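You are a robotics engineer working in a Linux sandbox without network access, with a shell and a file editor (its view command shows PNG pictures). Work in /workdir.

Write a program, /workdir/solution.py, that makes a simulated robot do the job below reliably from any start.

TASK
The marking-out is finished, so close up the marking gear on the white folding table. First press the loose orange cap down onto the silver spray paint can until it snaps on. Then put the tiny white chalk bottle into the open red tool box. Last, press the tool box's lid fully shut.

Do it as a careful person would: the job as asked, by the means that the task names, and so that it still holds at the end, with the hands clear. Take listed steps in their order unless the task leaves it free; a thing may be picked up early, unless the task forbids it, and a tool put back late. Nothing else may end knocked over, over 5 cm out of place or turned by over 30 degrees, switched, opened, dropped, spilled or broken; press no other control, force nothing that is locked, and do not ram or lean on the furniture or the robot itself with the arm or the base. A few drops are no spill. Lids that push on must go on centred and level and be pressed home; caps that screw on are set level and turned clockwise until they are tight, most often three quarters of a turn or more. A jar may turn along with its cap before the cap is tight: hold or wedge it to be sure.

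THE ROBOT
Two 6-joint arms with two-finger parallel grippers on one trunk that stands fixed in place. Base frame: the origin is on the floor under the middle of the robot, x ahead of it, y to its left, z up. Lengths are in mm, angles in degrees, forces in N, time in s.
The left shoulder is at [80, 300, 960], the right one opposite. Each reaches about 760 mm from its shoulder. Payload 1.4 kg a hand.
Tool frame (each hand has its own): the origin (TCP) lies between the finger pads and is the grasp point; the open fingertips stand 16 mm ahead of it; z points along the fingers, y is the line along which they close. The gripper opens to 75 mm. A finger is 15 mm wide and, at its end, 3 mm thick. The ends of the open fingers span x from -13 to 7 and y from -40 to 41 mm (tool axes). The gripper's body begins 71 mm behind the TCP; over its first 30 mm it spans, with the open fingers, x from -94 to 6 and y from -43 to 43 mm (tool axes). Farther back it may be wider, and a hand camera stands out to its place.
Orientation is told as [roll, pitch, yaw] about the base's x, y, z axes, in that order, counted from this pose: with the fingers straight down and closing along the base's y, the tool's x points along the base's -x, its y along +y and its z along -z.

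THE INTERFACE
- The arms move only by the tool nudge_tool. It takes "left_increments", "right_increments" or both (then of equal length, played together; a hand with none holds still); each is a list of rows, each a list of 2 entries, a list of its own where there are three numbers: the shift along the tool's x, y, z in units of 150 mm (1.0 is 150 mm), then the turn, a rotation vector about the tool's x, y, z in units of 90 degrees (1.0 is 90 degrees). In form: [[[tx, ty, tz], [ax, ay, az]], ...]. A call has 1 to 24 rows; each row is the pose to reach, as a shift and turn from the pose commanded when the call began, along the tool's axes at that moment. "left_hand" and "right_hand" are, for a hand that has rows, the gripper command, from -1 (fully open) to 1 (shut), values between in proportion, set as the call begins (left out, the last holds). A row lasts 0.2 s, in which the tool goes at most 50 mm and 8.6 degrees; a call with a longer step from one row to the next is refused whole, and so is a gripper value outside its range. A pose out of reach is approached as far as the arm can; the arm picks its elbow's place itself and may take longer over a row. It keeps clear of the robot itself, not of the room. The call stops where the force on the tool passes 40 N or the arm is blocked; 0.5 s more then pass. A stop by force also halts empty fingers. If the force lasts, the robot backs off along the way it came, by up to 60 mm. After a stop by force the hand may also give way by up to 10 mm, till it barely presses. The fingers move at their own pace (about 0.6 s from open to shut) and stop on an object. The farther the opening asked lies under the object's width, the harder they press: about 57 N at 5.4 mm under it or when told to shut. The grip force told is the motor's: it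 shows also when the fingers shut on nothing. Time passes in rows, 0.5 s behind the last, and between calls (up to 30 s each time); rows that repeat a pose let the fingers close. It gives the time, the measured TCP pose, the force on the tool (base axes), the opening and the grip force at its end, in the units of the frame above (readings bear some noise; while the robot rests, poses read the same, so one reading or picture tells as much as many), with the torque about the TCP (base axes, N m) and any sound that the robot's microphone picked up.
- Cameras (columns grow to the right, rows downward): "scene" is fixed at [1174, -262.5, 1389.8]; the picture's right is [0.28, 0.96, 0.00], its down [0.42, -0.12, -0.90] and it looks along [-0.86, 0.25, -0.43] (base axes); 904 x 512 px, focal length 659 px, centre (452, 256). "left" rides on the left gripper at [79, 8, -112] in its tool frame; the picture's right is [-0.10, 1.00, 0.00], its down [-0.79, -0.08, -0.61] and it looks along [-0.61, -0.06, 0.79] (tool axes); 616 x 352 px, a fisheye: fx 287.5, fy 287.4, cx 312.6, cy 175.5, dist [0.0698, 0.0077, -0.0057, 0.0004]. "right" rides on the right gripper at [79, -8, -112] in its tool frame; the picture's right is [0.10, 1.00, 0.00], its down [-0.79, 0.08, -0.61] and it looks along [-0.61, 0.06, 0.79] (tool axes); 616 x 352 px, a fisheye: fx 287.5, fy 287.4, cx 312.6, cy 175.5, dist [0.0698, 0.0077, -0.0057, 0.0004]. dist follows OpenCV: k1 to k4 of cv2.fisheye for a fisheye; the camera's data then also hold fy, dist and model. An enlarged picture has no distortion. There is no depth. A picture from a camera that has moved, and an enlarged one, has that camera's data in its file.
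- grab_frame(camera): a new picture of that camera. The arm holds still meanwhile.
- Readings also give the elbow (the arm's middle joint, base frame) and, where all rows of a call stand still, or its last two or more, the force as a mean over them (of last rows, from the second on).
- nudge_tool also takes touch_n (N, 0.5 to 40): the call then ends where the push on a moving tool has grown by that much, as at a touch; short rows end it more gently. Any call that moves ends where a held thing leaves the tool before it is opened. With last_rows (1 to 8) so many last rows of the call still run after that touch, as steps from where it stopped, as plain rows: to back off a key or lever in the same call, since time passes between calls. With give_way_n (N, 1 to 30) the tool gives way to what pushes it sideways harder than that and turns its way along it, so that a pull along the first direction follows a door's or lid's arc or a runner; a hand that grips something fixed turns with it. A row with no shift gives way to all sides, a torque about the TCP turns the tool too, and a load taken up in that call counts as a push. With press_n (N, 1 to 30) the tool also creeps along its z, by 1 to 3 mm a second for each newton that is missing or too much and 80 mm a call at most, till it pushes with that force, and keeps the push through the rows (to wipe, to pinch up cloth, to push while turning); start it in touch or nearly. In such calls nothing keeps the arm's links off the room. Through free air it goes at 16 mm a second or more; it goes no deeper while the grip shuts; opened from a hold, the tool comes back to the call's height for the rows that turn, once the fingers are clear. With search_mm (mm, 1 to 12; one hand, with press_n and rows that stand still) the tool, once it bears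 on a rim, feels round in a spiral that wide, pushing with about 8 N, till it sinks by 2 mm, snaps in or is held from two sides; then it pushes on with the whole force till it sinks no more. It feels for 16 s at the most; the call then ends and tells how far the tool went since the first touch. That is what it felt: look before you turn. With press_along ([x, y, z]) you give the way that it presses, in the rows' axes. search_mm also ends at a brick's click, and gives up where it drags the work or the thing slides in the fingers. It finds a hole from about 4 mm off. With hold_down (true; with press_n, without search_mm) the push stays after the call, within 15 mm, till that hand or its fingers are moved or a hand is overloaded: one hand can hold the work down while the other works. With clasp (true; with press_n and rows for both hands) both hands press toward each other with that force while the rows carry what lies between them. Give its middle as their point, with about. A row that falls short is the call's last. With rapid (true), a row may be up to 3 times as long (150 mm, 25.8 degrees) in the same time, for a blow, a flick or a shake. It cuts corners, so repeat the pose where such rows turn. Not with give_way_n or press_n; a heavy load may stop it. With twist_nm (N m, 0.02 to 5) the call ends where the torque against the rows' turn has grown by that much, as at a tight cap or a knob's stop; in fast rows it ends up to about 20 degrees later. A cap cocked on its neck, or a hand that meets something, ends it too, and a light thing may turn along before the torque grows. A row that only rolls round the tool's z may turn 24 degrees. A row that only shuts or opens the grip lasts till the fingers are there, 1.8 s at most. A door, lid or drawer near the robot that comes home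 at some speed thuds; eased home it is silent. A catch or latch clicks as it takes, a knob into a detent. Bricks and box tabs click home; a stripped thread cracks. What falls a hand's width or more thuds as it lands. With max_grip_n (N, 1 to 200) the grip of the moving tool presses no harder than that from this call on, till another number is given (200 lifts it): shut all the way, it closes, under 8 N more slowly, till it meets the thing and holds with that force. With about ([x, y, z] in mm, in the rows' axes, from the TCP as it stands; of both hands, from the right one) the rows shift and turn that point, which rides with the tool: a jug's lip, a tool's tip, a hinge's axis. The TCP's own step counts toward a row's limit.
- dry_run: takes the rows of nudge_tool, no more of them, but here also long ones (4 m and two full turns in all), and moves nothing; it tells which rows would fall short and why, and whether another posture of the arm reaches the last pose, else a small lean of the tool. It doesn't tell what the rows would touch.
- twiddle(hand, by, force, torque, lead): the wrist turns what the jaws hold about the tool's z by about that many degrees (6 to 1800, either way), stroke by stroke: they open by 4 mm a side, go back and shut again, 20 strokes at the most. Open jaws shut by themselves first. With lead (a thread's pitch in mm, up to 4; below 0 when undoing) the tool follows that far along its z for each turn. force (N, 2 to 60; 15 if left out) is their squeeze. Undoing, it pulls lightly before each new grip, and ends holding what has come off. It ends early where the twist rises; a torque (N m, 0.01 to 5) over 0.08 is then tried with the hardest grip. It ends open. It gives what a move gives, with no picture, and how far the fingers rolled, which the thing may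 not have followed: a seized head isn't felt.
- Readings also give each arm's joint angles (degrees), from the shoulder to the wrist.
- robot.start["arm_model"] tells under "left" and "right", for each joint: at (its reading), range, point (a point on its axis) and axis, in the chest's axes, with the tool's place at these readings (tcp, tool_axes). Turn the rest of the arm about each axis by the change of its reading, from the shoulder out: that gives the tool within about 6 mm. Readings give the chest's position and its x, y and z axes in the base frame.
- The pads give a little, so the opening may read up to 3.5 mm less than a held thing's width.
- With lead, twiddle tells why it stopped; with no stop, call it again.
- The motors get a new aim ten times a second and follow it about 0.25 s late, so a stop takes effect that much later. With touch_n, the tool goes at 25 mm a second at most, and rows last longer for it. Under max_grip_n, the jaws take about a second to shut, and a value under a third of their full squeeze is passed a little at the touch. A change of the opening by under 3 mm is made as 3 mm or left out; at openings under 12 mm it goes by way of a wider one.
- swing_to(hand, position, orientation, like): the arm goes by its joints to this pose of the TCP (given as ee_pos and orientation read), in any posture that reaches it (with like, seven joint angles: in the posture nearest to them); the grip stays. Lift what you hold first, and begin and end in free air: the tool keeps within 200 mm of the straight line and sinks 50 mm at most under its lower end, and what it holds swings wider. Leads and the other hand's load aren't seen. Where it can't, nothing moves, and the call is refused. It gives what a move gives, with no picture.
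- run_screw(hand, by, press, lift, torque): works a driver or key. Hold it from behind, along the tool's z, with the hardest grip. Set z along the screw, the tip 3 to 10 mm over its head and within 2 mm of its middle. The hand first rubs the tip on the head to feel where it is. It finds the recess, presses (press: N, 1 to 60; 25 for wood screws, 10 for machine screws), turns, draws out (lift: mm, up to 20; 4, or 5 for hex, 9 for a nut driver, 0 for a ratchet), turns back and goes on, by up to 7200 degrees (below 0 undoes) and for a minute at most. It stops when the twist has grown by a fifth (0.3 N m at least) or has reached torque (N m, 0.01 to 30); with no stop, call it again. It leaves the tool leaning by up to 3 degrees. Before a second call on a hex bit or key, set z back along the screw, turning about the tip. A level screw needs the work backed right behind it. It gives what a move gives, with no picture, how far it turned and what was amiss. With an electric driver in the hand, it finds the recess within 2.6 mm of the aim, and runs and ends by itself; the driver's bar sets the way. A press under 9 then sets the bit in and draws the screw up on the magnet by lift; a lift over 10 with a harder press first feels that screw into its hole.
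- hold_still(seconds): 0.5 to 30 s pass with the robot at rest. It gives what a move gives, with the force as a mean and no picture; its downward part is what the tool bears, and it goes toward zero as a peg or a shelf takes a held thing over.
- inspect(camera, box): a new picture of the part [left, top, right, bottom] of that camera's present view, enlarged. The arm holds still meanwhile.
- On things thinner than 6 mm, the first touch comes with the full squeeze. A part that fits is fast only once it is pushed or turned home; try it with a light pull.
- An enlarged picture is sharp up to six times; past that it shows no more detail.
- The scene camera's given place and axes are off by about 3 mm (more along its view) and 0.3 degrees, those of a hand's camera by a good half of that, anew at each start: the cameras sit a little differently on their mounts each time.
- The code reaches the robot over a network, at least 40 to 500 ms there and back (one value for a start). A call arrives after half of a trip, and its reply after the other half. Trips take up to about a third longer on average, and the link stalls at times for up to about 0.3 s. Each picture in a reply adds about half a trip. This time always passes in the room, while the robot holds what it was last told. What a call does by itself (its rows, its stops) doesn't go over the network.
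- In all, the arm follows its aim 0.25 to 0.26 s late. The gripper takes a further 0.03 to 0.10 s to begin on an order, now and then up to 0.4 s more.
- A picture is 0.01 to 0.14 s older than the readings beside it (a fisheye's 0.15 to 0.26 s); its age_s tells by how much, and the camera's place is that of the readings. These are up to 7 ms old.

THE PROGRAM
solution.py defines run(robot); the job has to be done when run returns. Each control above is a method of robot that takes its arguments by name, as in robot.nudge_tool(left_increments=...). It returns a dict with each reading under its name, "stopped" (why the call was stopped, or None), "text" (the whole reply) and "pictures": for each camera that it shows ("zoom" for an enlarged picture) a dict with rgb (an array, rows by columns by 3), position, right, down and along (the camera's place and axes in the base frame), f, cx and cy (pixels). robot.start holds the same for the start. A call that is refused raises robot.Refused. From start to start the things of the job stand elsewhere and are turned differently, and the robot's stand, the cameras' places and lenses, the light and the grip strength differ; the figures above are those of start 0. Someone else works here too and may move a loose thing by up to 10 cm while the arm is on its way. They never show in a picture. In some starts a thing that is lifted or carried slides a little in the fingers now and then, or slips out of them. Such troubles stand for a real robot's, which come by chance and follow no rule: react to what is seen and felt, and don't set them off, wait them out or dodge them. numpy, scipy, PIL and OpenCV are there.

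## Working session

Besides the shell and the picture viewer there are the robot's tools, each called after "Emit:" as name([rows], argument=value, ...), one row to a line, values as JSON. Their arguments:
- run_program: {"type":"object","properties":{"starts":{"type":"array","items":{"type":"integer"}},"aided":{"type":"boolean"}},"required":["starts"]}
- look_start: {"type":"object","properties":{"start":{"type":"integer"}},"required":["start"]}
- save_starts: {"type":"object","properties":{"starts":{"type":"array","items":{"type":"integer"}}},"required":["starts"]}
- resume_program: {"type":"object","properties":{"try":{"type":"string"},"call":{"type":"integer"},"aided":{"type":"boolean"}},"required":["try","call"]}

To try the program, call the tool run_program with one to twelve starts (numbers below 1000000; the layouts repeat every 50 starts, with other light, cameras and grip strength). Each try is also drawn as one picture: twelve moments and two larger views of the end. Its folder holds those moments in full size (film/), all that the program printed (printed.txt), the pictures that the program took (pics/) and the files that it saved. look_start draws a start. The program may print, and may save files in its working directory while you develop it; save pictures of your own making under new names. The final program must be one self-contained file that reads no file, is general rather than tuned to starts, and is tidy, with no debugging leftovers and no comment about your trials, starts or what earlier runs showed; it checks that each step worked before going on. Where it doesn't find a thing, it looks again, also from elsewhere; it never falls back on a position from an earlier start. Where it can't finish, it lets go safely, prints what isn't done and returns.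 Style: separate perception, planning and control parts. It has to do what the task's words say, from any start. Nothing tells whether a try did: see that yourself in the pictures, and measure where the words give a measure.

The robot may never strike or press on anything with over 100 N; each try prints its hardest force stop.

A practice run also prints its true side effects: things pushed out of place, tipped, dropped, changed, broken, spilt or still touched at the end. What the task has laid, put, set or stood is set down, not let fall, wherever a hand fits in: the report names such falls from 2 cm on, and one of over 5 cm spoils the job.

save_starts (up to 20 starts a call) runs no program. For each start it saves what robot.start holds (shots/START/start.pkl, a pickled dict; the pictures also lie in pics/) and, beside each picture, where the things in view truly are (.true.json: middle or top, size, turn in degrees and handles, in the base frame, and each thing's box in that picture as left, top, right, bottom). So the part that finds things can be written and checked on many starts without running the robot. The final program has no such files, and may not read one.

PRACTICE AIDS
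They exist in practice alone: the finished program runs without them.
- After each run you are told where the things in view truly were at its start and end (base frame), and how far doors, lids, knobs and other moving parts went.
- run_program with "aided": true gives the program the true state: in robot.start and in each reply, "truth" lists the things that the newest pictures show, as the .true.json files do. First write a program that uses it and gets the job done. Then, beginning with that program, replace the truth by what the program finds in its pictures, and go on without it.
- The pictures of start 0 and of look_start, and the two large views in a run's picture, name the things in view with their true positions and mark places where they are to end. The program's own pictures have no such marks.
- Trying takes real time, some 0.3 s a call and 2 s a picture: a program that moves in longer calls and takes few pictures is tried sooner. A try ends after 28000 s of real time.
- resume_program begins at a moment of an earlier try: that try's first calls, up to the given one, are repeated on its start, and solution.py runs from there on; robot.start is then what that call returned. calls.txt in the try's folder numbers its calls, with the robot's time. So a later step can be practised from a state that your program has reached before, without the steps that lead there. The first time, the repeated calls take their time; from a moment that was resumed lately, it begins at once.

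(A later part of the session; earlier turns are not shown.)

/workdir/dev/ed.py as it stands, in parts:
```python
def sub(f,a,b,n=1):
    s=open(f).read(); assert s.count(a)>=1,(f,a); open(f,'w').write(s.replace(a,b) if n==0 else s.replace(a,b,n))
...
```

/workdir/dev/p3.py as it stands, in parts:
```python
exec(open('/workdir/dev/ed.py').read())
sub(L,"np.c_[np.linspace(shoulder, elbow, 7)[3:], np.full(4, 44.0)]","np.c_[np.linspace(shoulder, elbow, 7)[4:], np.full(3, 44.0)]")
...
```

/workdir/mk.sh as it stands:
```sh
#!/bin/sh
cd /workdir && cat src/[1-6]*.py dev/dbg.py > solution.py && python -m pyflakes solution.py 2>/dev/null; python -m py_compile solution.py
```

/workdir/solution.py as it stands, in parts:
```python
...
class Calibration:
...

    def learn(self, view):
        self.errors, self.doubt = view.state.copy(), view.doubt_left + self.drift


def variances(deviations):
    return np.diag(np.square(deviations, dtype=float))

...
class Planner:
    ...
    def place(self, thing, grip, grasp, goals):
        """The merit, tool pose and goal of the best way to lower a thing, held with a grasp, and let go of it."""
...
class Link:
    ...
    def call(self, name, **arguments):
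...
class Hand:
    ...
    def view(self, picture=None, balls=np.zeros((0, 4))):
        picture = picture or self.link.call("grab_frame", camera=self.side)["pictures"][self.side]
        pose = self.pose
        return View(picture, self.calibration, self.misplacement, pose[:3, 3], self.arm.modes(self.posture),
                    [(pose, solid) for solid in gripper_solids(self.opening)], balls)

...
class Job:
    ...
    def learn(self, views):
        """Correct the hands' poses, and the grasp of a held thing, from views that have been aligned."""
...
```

```bash
cd /workdir && cat src/50_control.py src/60_job.py
```

```text
# =============================================================================================
# Control
# =============================================================================================

class Trouble(Exception):
    """A step did not go as planned."""


class Link:
    """The robot, with its latest readings and all the sounds heard so far."""

    def __init__(self, robot):
        self.robot, self.readings, self.sounds = robot, robot.start, ""

    def call(self, name, **arguments):
        try:
            reply = getattr(self.robot, name)(**arguments)
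        except self.robot.Refused as refusal:
            raise Trouble(f"{name} was refused: {refusal}") from None
        if "left_ee_pos" in reply:
            self.readings = reply
        self.sounds += str(reply.get("heard") or "")
        return reply


class Hand:
    """One arm. Its poses are true ones: the readings corrected by what its camera has shown of their errors."""

    STILL = [[0, 0, 0], [0, 0, 0]]
    MOST_ROWS = 24

    def __init__(self, link, side):
        start = link.robot.start
        self.link, self.side = link, side
        self.stated_arm = Arm(start["arm_model"][side], frame(start["chest position"], np.array(start["chest axes"]).T))
        self.calibration = Calibration([1.0, 1.0, 1.0, 2.5, 2.0, 4.0, 8, 8, 8], [0.2, 0.2, 0.2, 0.5, 0.5, 0.7, 1, 1, 1])
        self.command = self.stated_pose
        self.grasp = self.grip = None
        self.load, self.shunned = 0.0, []
        self.first_pose = self.pose
        self.first_view = self.view(start["pictures"][side])

    def reading(self, name):
        return self.link.readings[f"{self.side}_{name}"]

    @property
    def arm(self):
        return self.stated_arm.calibrated(self.calibration.errors)

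    @property
    def misplacement(self):
        """The motion from the stated to the true tool pose."""
        return self.arm.poses(self.posture)[0] @ inverse(self.stated_arm.poses(self.posture)[0])

    def commands(self, poses, force, lever=(0, 0, 0)):
        """What to command for true poses at which the hand pushes with a force at a point of the tool frame."""
        poses = np.asarray(poses)
        postures = self.arm.solve(poses)[0]
        strained = postures + self.arm.give(postures, poses[:, :3, :3] @ lever + poses[:, :3, 3], force)
        return self.stated_arm.poses(strained) @ inverse(self.arm.poses(postures)) @ poses

    @property
    def stated_pose(self):
        angles = Rotation.from_euler("xyz", self.reading("orientation"), degrees=True)
        return frame(self.reading("ee_pos"), angles.as_matrix() @ FINGERS_DOWN)

    @property
    def pose(self):
        return self.misplacement @ self.stated_pose

    @property
    def posture(self):
        return np.array(self.reading("joint angles"))[self.stated_arm.moving]

    @property
    def opening(self):
        return self.reading("grip_width")

    def trouble(self, what, pose=None):
        """A trouble to raise. Later plans keep away from the pose at which it came."""
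        self.shunned.append(self.pose if pose is None else pose)
        return Trouble(f"the {self.side} hand {what}")

    def view(self, picture=None, balls=np.zeros((0, 4))):
        picture = picture or self.link.call("grab_frame", camera=self.side)["pictures"][self.side]
        pose = self.pose
        return View(picture, self.calibration, self.misplacement, pose[:3, 3], self.arm.modes(self.posture),
                    [(pose, solid) for solid in gripper_solids(self.opening)], balls)

    def nudge(self, rows, **options):
        return self.link.call("nudge_tool", **{f"{self.side}_increments": rows}, **options)

    def steer(self, commands, step):
        """Lead the commanded pose through poses at step mm a row. Raises Trouble if the arm stops early."""
        way = [self.command, *commands]
        spans = np.array([apart(one, other) for one, other in zip(way, way[1:])])
        ends = np.r_[0, np.cumsum(np.maximum(spans[:, 0] / step, spans[:, 1] / min(7.0, step / 2)) + 1e-6)]
        count = int(np.ceil(ends[-1]))
        places = np.interp(np.arange(1, count + 1) * ends[-1] / count, ends, np.arange(len(way))) - 1e-9
        targets = np.array([between(way[int(p)], way[int(p) + 1], p % 1) for p in places])
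        for first in range(0, count, self.MOST_ROWS):
            batch = targets[first:first + self.MOST_ROWS]
            rows = [[(s[:3, 3] / 150).tolist(), (rotation_vector(s[:3, :3]) / 90).tolist()]
                    for s in inverse(self.command) @ batch]
            reply = self.nudge(rows)
            stopped = reply["stopped"] or ("out of reach" if "out of reach" in reply["text"] else None)
            self.command = self.stated_pose if stopped else batch[-1]
            if stopped:
                raise self.trouble(f"was stopped: {stopped}")

    def follow(self, poses, step=30.0):
        self.steer(self.commands(poses, self.load * UP), step)

    def settle(self, target, within=1.0, tries=4):
        """Work off what the joints' friction leaves between the hand and its target."""
        for _ in range(tries):
            across, upright = np.split(np.abs(target[:3, 3] - self.pose[:3, 3]), [2])
            if max(np.linalg.norm(across), upright[0] / 2, apart(self.pose, target)[1] / 1.5) < within:
                return
            if apart(self.command, self.commands([self.pose], self.load * UP)[0])[0] > 42:
                self.follow([self.pose], 15.0)
                raise self.trouble("is held up by something")
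            self.steer([self.command @ between(np.eye(4), inverse(self.pose) @ target, 0.8)], 15.0)

    def go(self, target, step=8.0):
        self.follow([target], step)
        self.settle(target)

    def press(self, pose, lever, sound, least, most):
        """Push straight down at a point of the tool frame, ever harder, with the least force at least and until the sound.

        The push ends early if the arm stops, or sinks with nothing under it. Returns whether the sound was heard.
        """
        aim = pose.copy()
        with contextlib.suppress(Trouble):
            for force in np.arange(2.0, most + 1, 3.0):
                self.steer(self.commands([aim], -force * UP, lever), 12.0)
                aim[:2, 3] += 0.7 * (pose[:2, 3] - self.pose[:2, 3])
                DBG("press", force, self.pose[:3, 3] - pose[:3, 3], self.link.sounds)
                if (sound in self.link.sounds and force >= least) or self.pose[2, 3] < pose[2, 3] - 9:
                    break
        self.follow([raised(pose, self.pose[2, 3] - pose[2, 3])], 8.0)
        return sound in self.link.sounds

    def set_opening(self, opening, force=200):
        command = float(np.clip(1 - 2 * opening / FULL_OPENING, -1, 1))
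        self.nudge([self.STILL], max_grip_n=force, **{f"{self.side}_hand": command})


# =============================================================================================
# The job
# =============================================================================================

class Job:
    """The three steps. Each may be begun again after a trouble, from whatever state the things are in."""

    ATTEMPTS = 6

    def __init__(self, robot):
        self.link, self.scene = Link(robot), Scene()
        self.hands = [Hand(self.link, side) for side in ("left", "right")]
        self.planners = {hand: Planner(self.scene, hand, self.other(hand)) for hand in self.hands}
        self.fixed = Calibration([3, 3, 3, 0.3, 0.3, 0.3], [0.3, 0.3, 0.3, 0.03, 0.03, 0.03])
        self.lid_touched = False

    def other(self, hand):
        return self.hands[1 - self.hands.index(hand)]

    @property
    def carrier(self):
        return next((hand for hand in self.hands if hand.grasp is not None), None)

    # ---- Looking ----

    def hand_view(self, hand, picture=None):
        other = self.other(hand)
        return hand.view(picture, arm_balls(other, other.posture))

    def fixed_view(self, picture=None):
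        """A view from the fixed camera, enlarged to the part of the table that matters."""
        balls = np.vstack([arm_balls(hand, hand.posture) for hand in self.hands])
        if picture is None:
            box = working_window(self.fixed_view(self.link.robot.start["pictures"]["scene"]), self.scene)
            picture = self.link.call("inspect", camera="scene", box=box)["pictures"]["zoom"]
        place, (shift, turn) = np.array(picture["position"]), np.split(self.fixed.errors, 2)
        return View(picture, self.fixed, frame(shift) @ turned_about(place, turn), place + shift, np.eye(6), balls=balls)

    def all_views(self):
        hand = self.carrier
        if hand is not None:
            self.check_hold(hand)
            self.scene.held.put(hand.pose @ hand.grasp)
        return [self.fixed_view(), *(self.hand_view(hand) for hand in self.hands)]

    def learn(self, views):
        """Correct the hands' poses, and the grasp of a held thing, from views that have been aligned."""
        scene, hand = self.scene, self.carrier
        if hand is not None:
            own = views[1 + self.hands.index(hand)]
            scene.held.put(own.correction() @ hand.pose @ hand.grasp)
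            if scene.measure_held(own, views):
                hand.grasp = holding(hand.grasp, np.eye(4), inverse(own.correction() @ hand.pose) @ scene.held.pose)
        for view in views:
            if agreement(view, scene.standing(), scene.carried()) > 0.3:
                view.calibration.learn(view)

    def observe(self, play):
        """Take views with all cameras and bring the scene up to date. Returns them, and the things that moved."""
        views = self.all_views()
        if self.lid_touched:
            self.scene.measure_lid(views)
        return views, self.scene.update(views, play)

    def look(self):
        """Correct all that is known, and make sure that the things are where they were."""
        views, moved = self.observe(2.0)
        self.learn(views)
        if moved:
            raise Trouble(f"the {moved[0].name} is not where it was")

    def survey(self, *needed):
        """Look over the table from ever new places until the box, the can and the needed things are found."""
        scene = self.scene
        points, weights = search_points(scene)
        for _ in range(4):
            for hand in self.hands:
                self.rise(hand)
            for hand in self.hands:
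                pose, sight = self.planners[hand].lookout(points, weights)
                if pose is not None:
                    self.travel(hand, pose)
                weights = weights * (1 - 0.85 * sight)
            views, _ = self.observe(6.0)
            for thing in scene.things:
                if thing in scene.lost:
                    scene.seek(thing, views)
            scene.orient_cap(views)
            self.learn(views)
            missing = scene.lost.intersection([scene.box, scene.can, *needed])
            if not missing:
                return
        raise Trouble("not found: " + ", ".join(thing.name for thing in missing))

    def need(self, thing):
        if self.scene.lost.intersection([self.scene.box, self.scene.can, thing]):
            self.survey(thing)

    def find_box(self):
        """Find the box before anything moves."""
        scene, pictures = self.scene, self.link.robot.start["pictures"]
        views = [self.fixed_view(pictures["scene"]), *(self.hand_view(hand, pictures[hand.side]) for hand in self.hands)]
        for _ in range(3):
            scene.search(scene.box, views, [], BOX_ZONE)
            if scene.box not in scene.lost:
                return self.learn(views)
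        raise Trouble("not found: tool box")

    # ---- Moving ----

    def travel(self, hand, goal):
        way = self.planners[hand].way(goal)
        if way is None:
            raise hand.trouble("has no free way", goal)
        roomy, narrow = way
        hand.follow(roomy)
        if len(narrow):
            hand.settle(roomy[-1], 2.0, 1)
            self.look()
            hand.follow(narrow, 12.0)
        hand.settle(goal, 2.0, 1)

    def rise(self, hand):
        pose = self.planners[hand].rise()
        if pose is not None and apart(pose, hand.pose)[0] > 10:
            hand.follow([pose], 20.0)

    def park(self, hand):
        pose = self.planners[hand].parking()
        if apart(pose, hand.pose)[0] > 25:
            self.travel(hand, pose)

    def best_hand(self, *plans):
        """The hand whose planner gives the plan of most merit, and the rest of that plan; None if neither can.

        Further kinds of plan are tried only as long as none has been good.
        """
        most, best = HOPELESS, None
        for plan in plans:
            for hand, planner in self.planners.items() if most < GOOD else ():
                merit, *rest = plan(planner)
                DBG("plan", hand.side, [round(float(merit), 1)], rest)
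                if merit > most:
                    most, best = merit, (hand, *rest)
        return best

    # ---- Handling ----

    def check_hold(self, hand):
        thing = self.scene.held
        if hand.opening < 0.8 * thing.radius:
            thing.put(hand.pose @ hand.grasp)
            self.scene.held, hand.grasp, hand.load = None, None, 0.0
            self.scene.lose(thing)
            raise Trouble(f"the {thing.name} is not in the fingers")

    def pick_up(self, thing, goals):
        """Take a thing in a way that lets it be lowered onto one of the goals. Returns whether there is one."""
        plan = self.best_hand(*(functools.partial(Planner.transfer, thing=thing, grip=grip, goals=goals)
                                for grip in grips_for(thing)))
        if plan is None:
            return False
        hand, grip, pose = plan
        relative = inverse(thing.pose) @ pose
        self.park(self.other(hand))
        hand.set_opening(grip.opening)
        self.travel(hand, backed(pose, 70))
        for distance in (35, 0):
            self.look()
            hand.go(backed(thing.pose @ relative, distance))
        hand.set_opening(0, grip.force)
        self.scene.take(thing)
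        hand.grasp, hand.grip, hand.load = inverse(hand.pose) @ thing.pose, grip, thing.weight
        self.check_hold(hand)
        hand.follow([self.planners[hand].lift()], 8.0)
        self.look()
        return True

    def bring(self, support, goals):
        """Bring the held thing to just above one of the goals, which go with the support if it is seen to be off.

        Returns the tool pose that has it on the goal, or None if the hand cannot get it there as it is held.
        """
        hand = self.carrier
        merit, pose, goal = self.planners[hand].place(self.scene.held, hand.grip, hand.grasp, goals)
        DBG("place", round(merit, 1), goal)
        if merit <= HOPELESS:
            return None
        relative = inverse(support.pose) @ goal
        self.park(self.other(hand))
        self.travel(hand, raised(pose, goals.hover))
        self.look()
        return self.lower(hand, pose, support, relative, goals.hover)

    def lower(self, hand, pose, support, relative, hover):
        """Come down from the hover height with the held thing true over its place on the support."""
        for height in (hover / 2, 6.0):
            pose = holding(pose, hand.grasp, support.pose @ relative)
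            hand.go(raised(pose, height), 6.0)
            self.look()
        return holding(pose, hand.grasp, support.pose @ relative)

    def release(self, hand):
        """Open the fingers and draw them back from a thing that rests on something."""
        self.check_hold(hand)
        self.scene.held.put(hand.pose @ hand.grasp)
        self.scene.held = hand.grasp = None
        hand.set_opening(hand.grip.opening)
        hand.follow([retreated(hand.pose, hand.grip)], 10.0)

    def set_down(self, goals):
        """Set the held thing down on one of the goals, on the table or in the box. Returns whether there is a way."""
        hand, thing = self.carrier, self.scene.held
        pose = self.bring(self.scene.box, goals)
        if pose is None:
            return False
        hand.load = 0.0
        hand.follow([raised(pose, -3.0)], 3.0)
        resting = pose @ hand.grasp
        self.release(hand)
        thing.put(resting)
        self.look()
        return True

    def set_aside(self):
        """Set the held thing down where it can be taken anew, and begin the step again."""
        scene, thing = self.scene, self.scene.held
        if thing is scene.can or not self.set_down(table_spots(scene, thing)):
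            self.set_down(former_spot(scene))
        raise Trouble(f"the {thing.name} could not be brought to its place as it was held")

    def move(self, thing, goals):
        """Take a thing, unless it is held, and set it down on one of the goals. Returns whether there is a way."""
        taken = thing is self.scene.held or self.pick_up(thing, goals)
        if taken and not self.set_down(goals):
            self.set_aside()
        return taken

    def press_on(self, thing, points, sound, least):
        """Press with the shut fingertips on one of the points of a thing. Returns whether the sound was heard."""
        plan = self.best_hand(lambda planner: planner.press(points, [thing]))
        if plan is None:
            raise Trouble(f"there is no way to press on the {thing.name}")
        hand, pose = plan
        relative = inverse(thing.pose) @ pose
        self.park(self.other(hand))
        hand.set_opening(0, 20)
        self.travel(hand, raised(pose, 35))
        self.look()
        pose = thing.pose @ relative
        hand.go(raised(pose, 6))
        heard = hand.press(pose, FINGERTIP, sound, least, 32)
        hand.follow([raised(pose, 35)], 10.0)
        return heard

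    # ---- The steps ----

    def fetch_cap(self):
        """Take the cap so that it can go on the can. If need be, first stand them up or move them into the open."""
        scene = self.scene
        order = can, cap = scene.can, scene.cap
        for _ in range(5):
            ready = can.upright and scene.held is not can and capping_room(scene, can) > CAPPING_ROOM
            if ready and cap.upright and self.pick_up(cap, Goals(seat(can), CAP_HOVER)):
                return
            for thing in [can] if scene.held is can or not can.upright else order if cap.upright else [cap]:
                if self.move(thing, can_spots(scene) if thing is can else table_spots(scene, cap)):
                    order = (cap, can) if thing is can else (can, cap)
                    break
            else:
                break
            self.survey(cap)
        raise Trouble("there is no way to bring the cap onto the can")

    def seat_cap(self):
        """Centre the held cap over the can, press it down and let go of it."""
        scene, hand = self.scene, self.carrier
        roomy = capping_room(scene, scene.can) > CAPPING_ROOM
        pose = self.bring(scene.can, Goals(seat(scene.can), CAP_HOVER)) if roomy else None
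        if pose is None:
            self.set_aside()
        for _ in range(3):
            hand.settle(raised(pose, 5.0), 0.7, 10)
            if hand.press(pose, (0, 0, 0), "snap", 0, 26):
                break
            hand.go(raised(pose, CAP_HOVER / 2))
            self.look()
            pose = self.lower(hand, pose, scene.can, inverse(scene.can.pose) @ seat(scene.can), CAP_HOVER)
        else:
            hand.go(pose)
        self.release(hand)

    @property
    def cap_snapped(self):
        return self.link.sounds.rfind("snap") > self.link.sounds.rfind("pop")

    def cap_can(self):
        scene = self.scene
        if not self.cap_snapped:
            self.need(scene.cap)
            if scene.held is not scene.cap and sits_true(scene.cap, scene.can):
                self.press_on(scene.cap, [scene.cap.foot + CAP_HEIGHT * UP], "snap", 0)
            else:
                if scene.held is not scene.cap:
                    self.fetch_cap()
                self.seat_cap()
        if not self.cap_snapped:
            raise Trouble("the cap did not snap on")
        if scene.cap in scene.things:
            scene.join_cap_and_can()
        self.look()

    @property
    def bottle_stowed(self):
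        return self.scene.held is not self.scene.bottle and self.scene.box.contains(self.scene.bottle)

    def stow_bottle(self):
        scene = self.scene
        box, bottle = scene.box, scene.bottle
        if not self.bottle_stowed:
            self.need(bottle)
        if not self.bottle_stowed and not self.move(bottle, BoxFloor(box, bottle)):
            if not (self.move(bottle, table_spots(scene, bottle)) and self.move(bottle, BoxFloor(box, bottle))):
                raise Trouble("there is no way to bring the bottle into the box")
        if not self.bottle_stowed:
            raise Trouble("the bottle is not in the box")
        scene.forget(bottle)

    def lower_lid(self):
        box = self.scene.box
        plan = self.best_hand(Planner.pinch_lid, Planner.take_handle)
        if plan is None:
            raise Trouble("there is no way to take hold of the lid")
        hand, plan = plan
        gripped, loose = inverse(box.pose) @ plan.gripped, inverse(box.pose) @ plan.loose
        self.park(self.other(hand))
        hand.set_opening(plan.opening)
        self.travel(hand, backed(plan.gripped[0], 50))
        self.look()
        self.lid_touched = True
        try:
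            hand.go(box.pose @ gripped[0])
            hand.set_opening(0, plan.force)
            if hand.opening < 2:
                raise hand.trouble("missed the lid")
            hand.follow(box.pose @ gripped[1:3], 5.0)
            self.observe(2.0)
            hand.follow(box.pose @ gripped[3:], 6.0)
            hand.set_opening(plan.release)
            hand.follow(box.pose @ loose, 6.0)
        except Trouble:
            hand.set_opening(plan.opening)
            hand.follow([backed(hand.pose, 50)], 6.0)
            raise
        box.angle = 0.0
        self.rise(hand)

    def shut_lid(self):
        scene = self.scene
        if scene.box.angle > 20:
            self.lower_lid()
            self.look()
            if scene.box.angle > 20:
                raise Trouble("the lid is still open")
        caught = self.press_on(scene.box, lid_spots(scene.box), "click", 14)
        self.look()
        if scene.box.angle > (4 if caught else 1.5):
            raise Trouble("the lid is not fully shut")

    def return_can(self):
        """If the can had to be taken far from its place to be capped, put it back."""
        scene, can = self.scene, self.scene.can
        away = scene.held is can or np.linalg.norm(can.foot - scene.home(can)) > 44
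        if away and not self.move(can, home_spots(scene, can)):
            raise Trouble("there is no way to bring the can back")

    def persist(self, step):
        """Do a step; after a trouble look at everything again and go on from there."""
        for attempt in range(self.ATTEMPTS):
            try:
                if attempt:
                    self.survey()
                return step()
            except Trouble as trouble:
                print(f"{step.__name__}: {trouble}")
                self.take_stock()
        raise Trouble("it went wrong too often")

    def take_stock(self):
        """After a trouble: note a thing that has left the fingers, let go of a cap that is fast on the can, and look."""
        with contextlib.suppress(Trouble):
            if self.carrier is not None:
                self.check_hold(self.carrier)
            if self.scene.held is self.scene.cap and self.cap_snapped:
                self.release(self.carrier)
        with contextlib.suppress(Trouble):
            self.look()

    def clear_away(self):
        """Set down what is still held, and take both hands away from the things."""
        self.scene.forget(*self.scene.lost - {self.scene.box})
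        with contextlib.suppress(Trouble):
            if self.scene.held is not None:
                self.set_down(former_spot(self.scene))
        for hand in self.hands:
            with contextlib.suppress(Trouble):
                self.rise(hand)
                self.park(hand)


def run(robot):
    job = Job(robot)
    steps = [("press the cap onto the can", job.cap_can),
             ("put the chalk bottle into the tool box", job.stow_bottle),
             ("press the lid shut", job.shut_lid),
             ("leave the can in its place", job.return_can)]
    try:
        job.find_box()
        while steps:
            job.persist(steps[0][1])
            steps.pop(0)
    except Trouble as trouble:
        print(f"Stopped: {trouble}. Not done: {'; '.join(step[0] for step in steps)}.")
    job.clear_away()
```

```bash
cd /workdir && cat dev/dbg.py; cat dev/regtest.py; cat dev/mkinj.sh dev/inject.py dev/ed.py dev/s.sh
```

```text
import pickle as _pickle, time as _time
np.set_printoptions(precision=1,suppress=True,linewidth=200)
LOG=[];TRUTH={};_F=open('debug.txt','w');_T0=_time.time();SNAPS=[];CAL={}
NAMES={'cap':'marking paint cap','can':'marking paint can','bottle':'chalk bottle','tool box':'tool box'}
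def _w(*a): print(f"[{len(LOG)} {_time.process_time():.0f}s]",*a,file=_F,flush=True)
_call=Link.call
def _logged(self,name,**a):
    r=_call(self,name,**a)
    for t in r.get('truth',[]) or []: TRUTH[t['name']]=t
    LOG.append((name,{k:(v if 'increments' not in k else [len(v),v[-1]]) for k,v in a.items()},dict(r)))
    if r.get('heard') or r.get('stopped'): _w('EVENT',r.get('heard'),r.get('stopped'))
    for k in('left_hand','right_hand'):
        if k in a: _w('grip',k,round(a[k],2),r[k[:-4]+'grip_width'],r[k[:-4]+'finger_force'],r[k[:-4]+'ee_pos'])
    return r
Link.call=_logged
def DBG(tag,*a):
    if tag in('box','found','check','held','joint'):
        thing,found,views,scene=a
        if found is None: return _w(tag,thing.name,None)
        t=TRUTH.get(NAMES[thing.name]);mid=found.middle if thing.name!='tool box' else found.foot+[0,0,61]
        if isinstance(thing,CappedCan): mid=found.foot+[0,0,102.5]
        ev=[evidence(v,found,scene.standing()+scene.carried() if tag!='held' else ()) for v in views]
        _w(tag,thing.name,found.state,'err',mid-t['centre'] if t else '',' '.join(f"{e/max(s,.01):.2f}({s:.1f})" for e,s in ev),*([f'{apart(v.correction()@frame(v.pivot),frame(v.pivot))[0]:.0f}/{apart(v.correction(),np.eye(4))[1]:.1f}'+('!' if v.doubt is v.calibration.first_doubt else '') for v in views] if thing.name=='tool box' else []))
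        if tag=='joint' and thing.name=='cap' and t and 'marking paint can' in TRUTH: _w('   relative err',(mid-t['centre'])-(scene.can.middle-TRUTH['marking paint can']['centre']),'true off',np.array(t['centre'])-TRUTH['marking paint can']['centre'])
        SNAPS.append((len(LOG),tag,thing.name,found.state.copy(),[(v.assumed,v.correction()) for v in views])); CAL[len(LOG)]=([v.state.copy() for v in views],[type(t).__name__ for t in scene.things])
    elif tag=='plan':
        def f(x):
            if isinstance(x,np.ndarray): return f"{x[:3,3]} z{x[:3,2].round(2).tolist()}"
            if isinstance(x,LidPlan): return f(x.gripped[0])+f(x.gripped[-1])+f(x.loose[-1])
            return x
        _w(tag,a[0],a[1],*map(f,a[2]))
    else: _w(tag,*a)
_print=print
_run=run
def run(robot):
    for t in robot.start.get('truth',[]): TRUTH[t['name']]=t
    try: _run(robot)
    finally: _pickle.dump((dict(robot.start),LOG),open('log.pkl','wb'));_pickle.dump(SNAPS,open('snaps.pkl','wb'));_pickle.dump(CAL,open('cal.pkl','wb'));_w('end')
"""Registration of hand views from perturbed calibrations. usage: regtest.py variant"""
import sys; sys.path.insert(0,'/workdir')
import devlib
from devlib import *
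def cases(runs):
    for run in runs:
        st,log,sn=load_run(run); CAL=pickle.load(open(sorted(glob.glob(f'/workdir/runs/{run}*'))[0]+'/cal.pkl','rb'))
        class R: start=st; Refused=Exception
        job=Job(R()); last={}
        for n in sorted(CAL):
            if n<4 or len(CAL[n][0])!=3: continue
            snaps=[s for s in sn if s[0]==n and s[1] in('check','joint')]
            if not snaps: continue
            rd=[r for _,_,r in log[:n] if 'left_ee_pos' in r][-1]; job.link.readings=rd
            things={}; held=[]
            for _,tag,name,state,_ in snaps:
                t=ToolBox(*state) if name=='tool box' else {'cap':Cap,'bottle':Bottle,'can':CappedCan if 'CappedCan' in CAL[n][1] else Can}[name](0,0); t.state=state.copy()
                if tag=='check': things[name]=t
                else: held=[t]
            for h,e in zip(job.hands,CAL[n][0][1:]): h.calibration.errors=e.copy()
            for k,h in enumerate(job.hands):
                moved=h.side not in last or apart(last[h.side],h.pose)[0]>80; last[h.side]=h.pose
                if moved and h.pose[2,3]<1060 and not (h.pose[0,3]<280 and h.pose[2,3]>990):
                    yield run,n,job,h,log[n-2+k][2]['pictures'][h.side],list(things.values()),held
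def test(runs,scale=2.0,reps=3):
    out=[]; rng=np.random.default_rng(0); t0=time.process_time()
    for run,n,job,h,pic,things,held in cases(runs):
        e0=h.calibration.errors.copy(); true=h.pose
        v=job.hand_view(h,pic); h.calibration.doubt=h.calibration.drift
        a0=agreement(v,things,held)
        if a0<0.3 or (ONLY and h.pose[0,3]<480): continue
        ref=job.hand_view(h,pic); pts=np.vstack([Contour(ref,t,things+held).points for t in things]); px=ref.pixels(pts)
        nrm=np.vstack([Contour(ref,t,things+held).across for t in things])
        for _ in range(reps):
            h.calibration.errors=e0+rng.normal(0,1,9)*scale*np.sqrt(np.diag(h.calibration.drift)); h.calibration.doubt=h.calibration.drift*DOUBT
            v=job.hand_view(h,pic); register(v,things,held)
            err=np.sqrt(np.mean(((v.pixels(pts)-px)*nrm).sum(1)**2))
            out.append((run,n,h.side,err,np.linalg.norm((v.correction()@h.pose-true)[:3,3]),agreement(v,things,held),a0))
        h.calibration.errors=e0
    E=np.array([o[3:] for o in out]); pickle.dump(out,open(f'/tmp/reg_{NAME}.pkl','wb'))
    print(len(E),'px>2:',(E[:,0]>2).sum(),'px>5:',(E[:,0]>5).sum(),'mm median/90',np.percentile(E[:,1],[50,90]),f'{time.process_time()-t0:.0f}s')
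    if 0: print(collections.Counter(f'{o[0][4:]}:{o[1]}{o[2][0]}' for o in out if o[3]>3).most_common(14))
DOUBT=2.0; ONLY=True
RUNS=[os.path.basename(d) for d in sorted(glob.glob('/workdir/runs/02[479]*'))]
if __name__=='__main__':
    for v in sys.argv[1:]:
        src=devlib._src
        exec(open('/workdir/dev/variants.py').read())
        exec(compile(src,'v','exec'),vars(devlib)); globals().update({k:x for k,x in vars(devlib).items() if not k.startswith('_')})
        NAME=v; print(v,end=' '); test(RUNS,reps=5)
#!/bin/sh
cd /workdir && (cat src/[1-6]*.py dev/dbg.py dev/inject.py; echo "def faults(rng): return $1") > solution.py && python -m py_compile solution.py

# ---- fault injection (development only) ----
_RNG=[None]; _PLAN=[]
_follow=Hand.follow; _travel=Job.travel
def _travel_with_faults(self,hand,goal):
    rng=_RNG[0]; sc=self.scene
    key=('slip',sc.held.name) if hand.grasp is not None else ('move',getattr(self,'target',None))
    if _PLAN and _PLAN[0][:2]==key:
        fault=_PLAN.pop(0)
        if key[0]=='slip':
            way=np.concatenate(self.planners[hand].way(goal)); n=max(1,int(round(len(way)*fault[2])))
            hand.follow(way[:n]) if n<3 or n>=len(way) else hand.follow(way[:n-1])
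            nxt=[way[min(n+k,len(way)-1)] for k in (0,1)]
            cs=[between(hand.command,c,min(1,45*(k+1)/max(apart(hand.command,c)[0],1)/2,8*(k+1)/max(apart(hand.command,c)[1],1)/2)) for k,c in enumerate(hand.commands(nxt,0*UP))]
            rows=[[(s[:3,3]/150).tolist(),(rotation_vector(s[:3,:3])/90).tolist()] for s in inverse(hand.command)@np.array(cs)]
            hand.nudge(rows,**{hand.side+'_hand':float(np.clip(1-2*(hand.opening+9)/75,-1,1))}); hand.command=hand.stated_pose
            hand.set_opening(0,15); print('INJECTED slip of',key[1],'at',hand.pose[:3,3].round(),'call',len(LOG))
            raise hand.trouble('was stopped: the held thing left the tool')
        _travel(self,hand,goal)
        return
    _travel(self,hand,goal)
Job.travel=_travel_with_faults
_pick=Job.pick_up
def _pick_up(self,thing,goals):
    if _PLAN and _PLAN[0][:2]==('move',thing.name):
        f=_PLAN.pop(0); t=[t for t in self.scene.things if t.name==f[2]][0]; old=t.state.copy()
        for _ in range(50):
            t.state=old.copy(); a=_RNG[0].uniform(0,2*np.pi); t.state[:2]+=f[3]*np.array([np.cos(a),np.sin(a)])
            if t is self.scene.box or free_room(t,[o for o in self.scene.standing() if o is not t])>10: break
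        print('INJECTED belief shift of',t.name,(t.state-old)[:2].round(),'call',len(LOG))
    return _pick(self,thing,goals)
Job.pick_up=_pick_up
_run0=_run
def _run(robot):
    k=int(abs(robot.start['left_ee_pos'][0]*10+robot.start['right_ee_pos'][1]*70)); _RNG[0]=np.random.default_rng(k)
    _PLAN.extend(faults(_RNG[0])); print('faults',_PLAN)
    _run0(robot)
def sub(f,a,b,n=1):
    s=open(f).read(); assert s.count(a)>=1,(f,a); open(f,'w').write(s.replace(a,b) if n==0 else s.replace(a,b,n))
G='/workdir/src/10_geometry.py';S='/workdir/src/20_shapes.py';P='/workdir/src/30_perception.py';J='/workdir/src/60_job.py';C='/workdir/src/50_control.py';L='/workdir/src/40_planning.py'
#!/bin/sh
# s.sh RUN a b regex
awk -v a=$2 -v b=$3 '{n=substr($1,2)+0; if(n>=a&&n<=b) print}' /workdir/runs/$1/debug.txt | grep -E "${4:-.}" | sed 's/  */ /g; s/\[ /[/g' | cut -c1-${5:-190}
```

```bash
cd /workdir && sed -n 290,375p src/40_planning.py; cat dev/variants.py
```

```text
class BoxFloor(Goals):
    """Anywhere on the box's floor. Where room is short, the thing may be let go leaning, or a little above it."""

    play = np.array([0, 8.0, 18, 18, 6, 6, 7])

    def __init__(self, box, thing):
        middles = carry(box.pose, lattice((-50, 50, 3), (-130, 130, 5), (BOX_FLOOR, BOX_FLOOR, 1)))
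        poses = [one.pose for one in thing.lying()[::2]] if thing.on_its_side else [type(thing)(0, 0).pose]
        super().__init__([shifted(pose, middle - TABLE_Z * UP - pose[:3, 2] * [1, 1, 0] * thing.height / 2)
                          for middle in middles for pose in poses])
        self.box, self.thing = box, thing

    def chosen(self, options):
        poses, _ = super().chosen(options)
        shifts, leans = (np.c_[options[:, first:first + 2], np.zeros(len(poses))] for first in (2, 4))
        heights = np.minimum(np.abs(options[:, 6]), 30)
        middles = poses[:, :3, 3] + poses[:, :3, 2] * self.thing.height / 2 + shifts
        poses[:, :3, :3] = rotation(leans) @ poses[:, :3, :3]
        extents = self.thing.extents(poses[:, :3, 2] @ self.box.pose[:3, :3])
        middles[:, 2] = TABLE_Z + BOX_FLOOR + extents[:, 2] + heights
        poses[:, :3, 3] = middles - poses[:, :3, 2] * self.thing.height / 2
        reaches = np.abs(carry(inverse(self.box.pose), middles)) + extents
        excess = (reaches[:, :2] - [BOX_HALF_DEPTH - 14, BOX_HALF_WIDTH - 14]).max(axis=1)
        return poses, (0.2 * np.linalg.norm(leans, axis=1) + 0.15 * heights + 0.3 * np.maximum(heights - 12, 0)
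                       + (excess > 0) * (excess - 2 * HOPELESS))


class Planner:
    """Chooses poses and ways for one hand. Plans assume that the other arm is parked; ways take it as it is."""

    def __init__(self, scene, hand, other):
        self.scene, self.hand, self.other = scene, hand, other
        self.side = np.sign(hand.arm.points[0, 1])

    def parking(self, side=None):
        side = side or self.side
        return aimed([260, side * 325, 1065], -side * 15, 32)

    def space(self, things=None, opening=None, present=False, wary=True):
        """The room among the things. The present room has the other arm as it is and the hand's load."""
        scene, other = self.scene, self.other
        fixed = [TABLE, *TRUNK]
        if wary:
            fixed += clutter(scene.box) + ([unsurveyed(scene.box)] if scene.can in scene.lost else [])
        solids = [(np.eye(4), solid) for solid in fixed]
        solids += [part for thing in (self.others() if things is None else things) for part in thing.obstacles()]
        posture = other.posture if present else other.arm.solve(self.parking(-self.side))[0]
        balls = hand_balls(self.hand.opening if opening is None else opening)
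        if present and self.hand.grasp is not None:
            balls = np.vstack([balls, scene.held.skin(self.hand.grasp)])
        return Space(self.hand.arm, balls, solids, arm_balls(other, posture))

    def others(self, *things):
        """The obstacles besides the given things. A lost box still counts where it was."""
        return [thing for thing in dict.fromkeys([self.scene.box, *self.scene.standing()]) if thing not in things]

    def rated(self, spaces, tracks, least_gap=3.0):
        """The merit of each track of poses, each pose in its own space; the more hopeless the more is amiss.

        Room and slack in the joints count for it, and nearness to a pose that has given trouble against it.
        """
        tracks = np.asarray(tracks)
        gaps, slacks, merits = np.full((3, len(tracks)), 40.0)
        alive, postures = np.arange(len(tracks)), None
        for index, space in enumerate(spaces):
            if len(alive):
                postures, misses = space.arm.solve(tracks[alive, index], postures)
                gaps[alive] = np.minimum(gaps[alive], space.gaps(postures))
                slacks[alive] = np.minimum(slacks[alive], space.arm.slack(postures))
                amiss = misses + np.maximum(least_gap - gaps[alive], 0)
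                merits[alive] = HOPELESS - amiss - 5 * (len(spaces) - index)
                alive, postures = alive[amiss == 0], postures[amiss == 0]
        merits[alive] = 25 * -np.expm1(-gaps[alive] / 10) + 14 * -np.expm1(-slacks[alive] / 6)
        for pose in self.hand.shunned:
            unlike = (((tracks - pose)[..., :3, :] / [0.5, 0.5, 0.5, 60]) ** 2).sum(axis=(2, 3))
            merits -= 12 * np.exp(-unlike.min(axis=1))
        return merits

    def way(self, goal):
        """Tool poses along a free way to the goal, as a roomy leg and the narrow one that may follow; or None."""
        space, start = self.space(present=True), self.hand.posture
        postures, misses = space.arm.solve(goal)
        for gap in () if misses[0] else TRAVEL_GAPS:
            corners = space.route(start, postures[0], gap)
            if corners:
DOUBT=5.0 if 'd' in v else 2.0
if 's' in v: src=src.replace("merit = peak * here / (np.abs(here) + 12)","merit = peak * here / (np.abs(here) + np.where(tinted, 40, 12))")
if 'S' in v: src=src.replace("merit = peak * here / (np.abs(here) + 12)","merit = peak * here / (np.abs(here) + np.where(tinted, 100, 25))")
if 'w' in v: src=src.replace("fits = [refined(view.state.copy(), view.doubt, WIDE)]","fits = [refined(view.state.copy(), view.doubt, (36,)+WIDE)]")
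```

```bash
cd /workdir && cp -r src src_v5 && python - <<'E'
exec(open('/workdir/dev/ed.py').read())
sub(P,'''    def learn(self, view):
        self.errors, self.doubt = view.state.copy(), view.doubt_left + self.drift
''','''    def learn(self, view):
        self.errors, self.doubt = view.state.copy(), view.doubt_left + self.drift

    def loosen(self, times):
        self.doubt = self.doubt + times * self.drift
''')
sub(C,'''        self.first_pose = self.pose
''','''        self.first_pose, self.last_posture = self.pose, self.posture
''')
sub(C,'''    def view(self, picture=None, balls=np.zeros((0, 4))):
        picture = picture or self.link.call("grab_frame", camera=self.side)["pictures"][self.side]
        pose = self.pose
''','''    def view(self, picture=None, balls=np.zeros((0, 4))):
        """A view from the hand's camera. The farther the joints have turned since the last, the less sure is its place."""
        picture = picture or self.link.call("grab_frame", camera=self.side)["pictures"][self.side]
        self.calibration.loosen(min(np.abs(self.posture - self.last_posture).max() / 10, 4))
        pose, self.last_posture = self.pose, self.posture
''')
E
./mk.sh; grep -c . solution.py
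```

```text
1807
```

Emit:
run_program(starts=[9,52,26,27], aided=true)

```text
start 9: the program ran to its end; ended at 366 s after 240 calls; force stops 0; side effects: none; picture: runs/030_start9/film.png
truly, at the start (base frame, mm): marking paint can middle [443.0, 15.0, 842.0], turned -1.0 degrees; chalk bottle middle [397.0, -60.0, 777.0], turned -163.0 degrees; tool box middle [666.0, -36.0, 801.0], turned 83.0 degrees; tool box lid middle [492.0, -16.0, 957.0], turned to 105.0 degrees (shut 0.0, open 105.0); delivery note middle [520.0, 340.0, 740.0], its own corners [[446.0, 181.0, 740.0], [652.0, 225.0, 740.0], [594.0, 499.0, 740.0], [388.0, 455.0, 740.0]], 100% lying open; marking paint cap middle [360.0, 100.0, 768.0], turned 0.0 degrees; white screw carton middle [572.0, -515.0, 875.0], turned -4.0 degrees; travel mug lid middle [700.0, 465.0, 938.0], turned 0.0 degrees; travel mug middle [700.0, 465.0, 833.0], turned 0.0 degrees
truly, at the end (base frame, mm): marking paint can middle [404.0, 33.0, 842.0], turned -1.0 degrees; tool box middle [678.0, -32.0, 801.0], turned 84.0 degrees; tool box lid middle [679.0, -32.0, 907.0], turned to -0.0 degrees (shut 0.0, open 105.0); marking paint cap middle [404.0, 33.0, 933.0], turned 30.0 degrees; delivery note middle [520.0, 340.0, 740.0], its own corners [[446.0, 181.0, 740.0], [652.0, 225.0, 740.0], [594.0, 499.0, 740.0], [388.0, 455.0, 740.0]], 100% lying open; white screw carton middle [572.0, -515.0, 875.0], turned -4.0 degrees
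truly, parts that move: tool box lid turns from 0 (shut) to 105 (open) degrees: 105 at the start, -0 to 105 on the way, -0 at the end; site radio volume dial turns from 0 (shut) to 120 (open) degrees: 0 at the start, 0 to 0 on the way, 0 at the end; site radio tuning dial turns from 0 (shut) to 180 (open) degrees: 0 at the start, 0 to 0 on the way, 0 at the end; orange carton back flap turns from 0 (shut) to 200 (open) degrees: 118 at the start, 118 to 118 on the way, 118 at the end
shut_lid: the right hand was stopped: stopped in row 5 (right hand): the held thing left the tool; the commanded pose is now the measured one
return_can: the left hand is held up by something

start 52: the program ran to its end; ended at 650 s after 428 calls; force stops 0; side effects: chalk bottle was let fall 4 cm into its place; picture: runs/030_start52/film.png
truly, at the start (base frame, mm): marking paint can middle [345.0, 56.0, 842.0], turned -84.0 degrees; chalk bottle middle [392.0, -140.0, 777.0], turned -44.0 degrees; tool box middle [568.0, -98.0, 801.0], turned 91.0 degrees; tool box lid middle [393.0, -101.0, 957.0], turned to 105.0 degrees (shut 0.0, open 105.0); delivery note middle [420.0, 290.0, 740.0], its own corners [[346.0, 131.0, 740.0], [552.0, 175.0, 740.0], [494.0, 449.0, 740.0], [288.0, 405.0, 740.0]], 100% lying open; travel mug lid middle [600.0, 415.0, 938.0], turned 0.0 degrees; travel mug middle [600.0, 415.0, 833.0], turned 0.0 degrees; marking paint cap middle [260.0, 50.0, 768.0], turned 0.0 degrees; site radio volume dial middle [814.0, -267.0, 838.0], turned to 0.0 degrees (shut 0.0, open 120.0); white screw carton middle [472.0, -565.0, 875.0], turned -4.0 degrees; site radio middle [850.0, -197.0, 782.0], turned 0.0 degrees; site radio tuning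 dial middle [886.0, -267.0, 838.0], turned to 0.0 degrees (shut 0.0, open 180.0); folding plan table middle [578.0, 617.0, 370.0], turned 0.0 degrees; mobile phone middle [830.0, -20.0, 744.0], turned 75.0 degrees; orange carton back flap middle [744.0, -540.0, 918.0], turned to 118.0 degrees (shut 0.0, open 200.0); anchor box middle [810.0, 170.0, 777.0], turned -12.0 degrees
truly, at the end (base frame, mm): marking paint can middle [326.0, 116.0, 842.0], turned -88.0 degrees; tool box middle [587.0, -97.0, 801.0], turned 94.0 degrees; tool box lid middle [588.0, -97.0, 907.0], turned to -0.0 degrees (shut 0.0, open 105.0); marking paint cap middle [326.0, 116.0, 933.0], turned -93.0 degrees; delivery note middle [428.0, 294.0, 741.0], its own corners [[361.0, 133.0, 740.0], [563.0, 182.0, 740.0], [497.0, 454.0, 740.0], [293.0, 405.0, 740.0]], 100% lying open; travel mug lid middle [600.0, 415.0, 938.0], turned 0.0 degrees; white screw carton middle [472.0, -565.0, 875.0], turned -4.0 degrees; travel mug middle [600.0, 415.0, 833.0], turned 0.0 degrees
truly, parts that move: tool box lid turns from 0 (shut) to 105 (open) degrees: 105 at the start, -0 to 105 on the way, -0 at the end; site radio volume dial turns from 0 (shut) to 120 (open) degrees: 0 at the start, 0 to 0 on the way, 0 at the end; site radio tuning dial turns from 0 (shut) to 180 (open) degrees: 0 at the start, 0 to 0 on the way, 0 at the end; orange carton back flap turns from 0 (shut) to 200 (open) degrees: 118 at the start, 118 to 118 on the way, 118 at the end
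shut_lid: the right hand was stopped: stopped in row 13 (right hand): the held thing left the tool; the commanded pose is now the measured one
return_can: the left hand is held up by something
return_can: the right hand is held up by something
return_can: the left hand is held up by something
return_can: the left hand is held up by something
return_can: the right hand is held up by something
return_can: the right hand is held up by something
Stopped: it went wrong too often. Not done: leave the can in its place.

start 26: the program ran to its end; ended at 269 s after 151 calls; force stops 0; side effects: none; picture: runs/030_start26/film.png
truly, at the start (base frame, mm): marking paint can middle [413.0, -10.0, 842.0], turned 109.0 degrees; chalk bottle middle [246.0, -54.0, 777.0], turned -149.0 degrees; tool box middle [580.0, -90.0, 801.0], turned -90.0 degrees; tool box lid middle [755.0, -90.0, 957.0], turned to 105.0 degrees (shut 0.0, open 105.0); delivery note middle [470.0, 290.0, 740.0], its own corners [[396.0, 131.0, 740.0], [602.0, 175.0, 740.0], [544.0, 449.0, 740.0], [338.0, 405.0, 740.0]], 100% lying open; travel mug lid middle [650.0, 415.0, 938.0], turned 0.0 degrees; travel mug middle [650.0, 415.0, 833.0], turned 0.0 degrees; marking paint cap middle [310.0, 50.0, 768.0], turned 0.0 degrees; white screw carton middle [522.0, -565.0, 875.0], turned -4.0 degrees; folding plan table middle [628.0, 617.0, 370.0], turned 0.0 degrees
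truly, at the end (base frame, mm): marking paint can middle [413.0, -10.0, 842.0], turned 109.0 degrees; tool box middle [582.0, -90.0, 801.0], turned -90.0 degrees; tool box lid middle [581.0, -90.0, 907.0], turned to -0.0 degrees (shut 0.0, open 105.0); marking paint cap middle [413.0, -10.0, 933.0], turned 12.0 degrees; delivery note middle [470.0, 290.0, 740.0], its own corners [[396.0, 131.0, 740.0], [602.0, 175.0, 740.0], [544.0, 449.0, 740.0], [338.0, 405.0, 740.0]], 100% lying open; travel mug lid middle [650.0, 415.0, 938.0], turned 0.0 degrees; white screw carton middle [522.0, -565.0, 875.0], turned -4.0 degrees
truly, parts that move: tool box lid turns from 0 (shut) to 105 (open) degrees: 105 at the start, -0 to 105 on the way, -0 at the end; site radio volume dial turns from 0 (shut) to 120 (open) degrees: 0 at the start, 0 to 0 on the way, 0 at the end; site radio tuning dial turns from 0 (shut) to 180 (open) degrees: 0 at the start, 0 to 0 on the way, 0 at the end; orange carton back flap turns from 0 (shut) to 200 (open) degrees: 118 at the start, 118 to 118 on the way, 118 at the end

start 27: the program ran to its end; ended at 270 s after 178 calls; force stops 0; side effects: none; picture: runs/030_start27/film.png
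truly, at the start (base frame, mm): marking paint can middle [369.0, 148.0, 842.0], turned -131.0 degrees; chalk bottle middle [372.0, 63.0, 777.0], turned 127.0 degrees; tool box middle [534.0, -9.0, 801.0], turned -90.0 degrees; tool box lid middle [709.0, -9.0, 957.0], turned to 105.0 degrees (shut 0.0, open 105.0); delivery note middle [420.0, 390.0, 740.0], its own corners [[346.0, 231.0, 740.0], [552.0, 275.0, 740.0], [494.0, 549.0, 740.0], [288.0, 505.0, 740.0]], 100% lying open; marking paint cap middle [260.0, 150.0, 768.0], turned 0.0 degrees; white screw carton middle [472.0, -465.0, 875.0], turned -4.0 degrees; travel mug lid middle [600.0, 515.0, 938.0], turned 0.0 degrees; travel mug middle [600.0, 515.0, 833.0], turned 0.0 degrees; orange carton back flap middle [744.0, -440.0, 918.0], turned to 118.0 degrees (shut 0.0, open 200.0); anchor box middle [810.0, 270.0, 777.0], turned -12.0 degrees; small grey table middle [575.0, -570.0, 370.0], turned 0.0 degrees
truly, at the end (base frame, mm): marking paint can middle [369.0, 148.0, 842.0], turned -130.0 degrees; tool box middle [530.0, -9.0, 801.0], turned -91.0 degrees; tool box lid middle [529.0, -9.0, 907.0], turned to -0.0 degrees (shut 0.0, open 105.0); marking paint cap middle [369.0, 148.0, 933.0], turned 60.0 degrees; white screw carton middle [472.0, -465.0, 875.0], turned -4.0 degrees; delivery note middle [420.0, 390.0, 740.0], its own corners [[346.0, 231.0, 740.0], [552.0, 275.0, 740.0], [494.0, 549.0, 740.0], [288.0, 505.0, 740.0]], 100% lying open; travel mug lid middle [600.0, 515.0, 938.0], turned 0.0 degrees
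truly, parts that move: tool box lid turns from 0 (shut) to 105 (open) degrees: 105 at the start, -0 to 105 on the way, -0 at the end; orange carton back flap turns from 0 (shut) to 200 (open) degrees: 118 at the start, 118 to 118 on the way, 118 at the end; orange carton right flap turns from 0 (shut) to 200 (open) degrees: 128.1 at the start, 128.1 to 128.1 on the way, 128.1 at the end; site radio volume dial turns from 0 (shut) to 120 (open) degrees: 0 at the start, 0 to 0 on the way, 0 at the end
```

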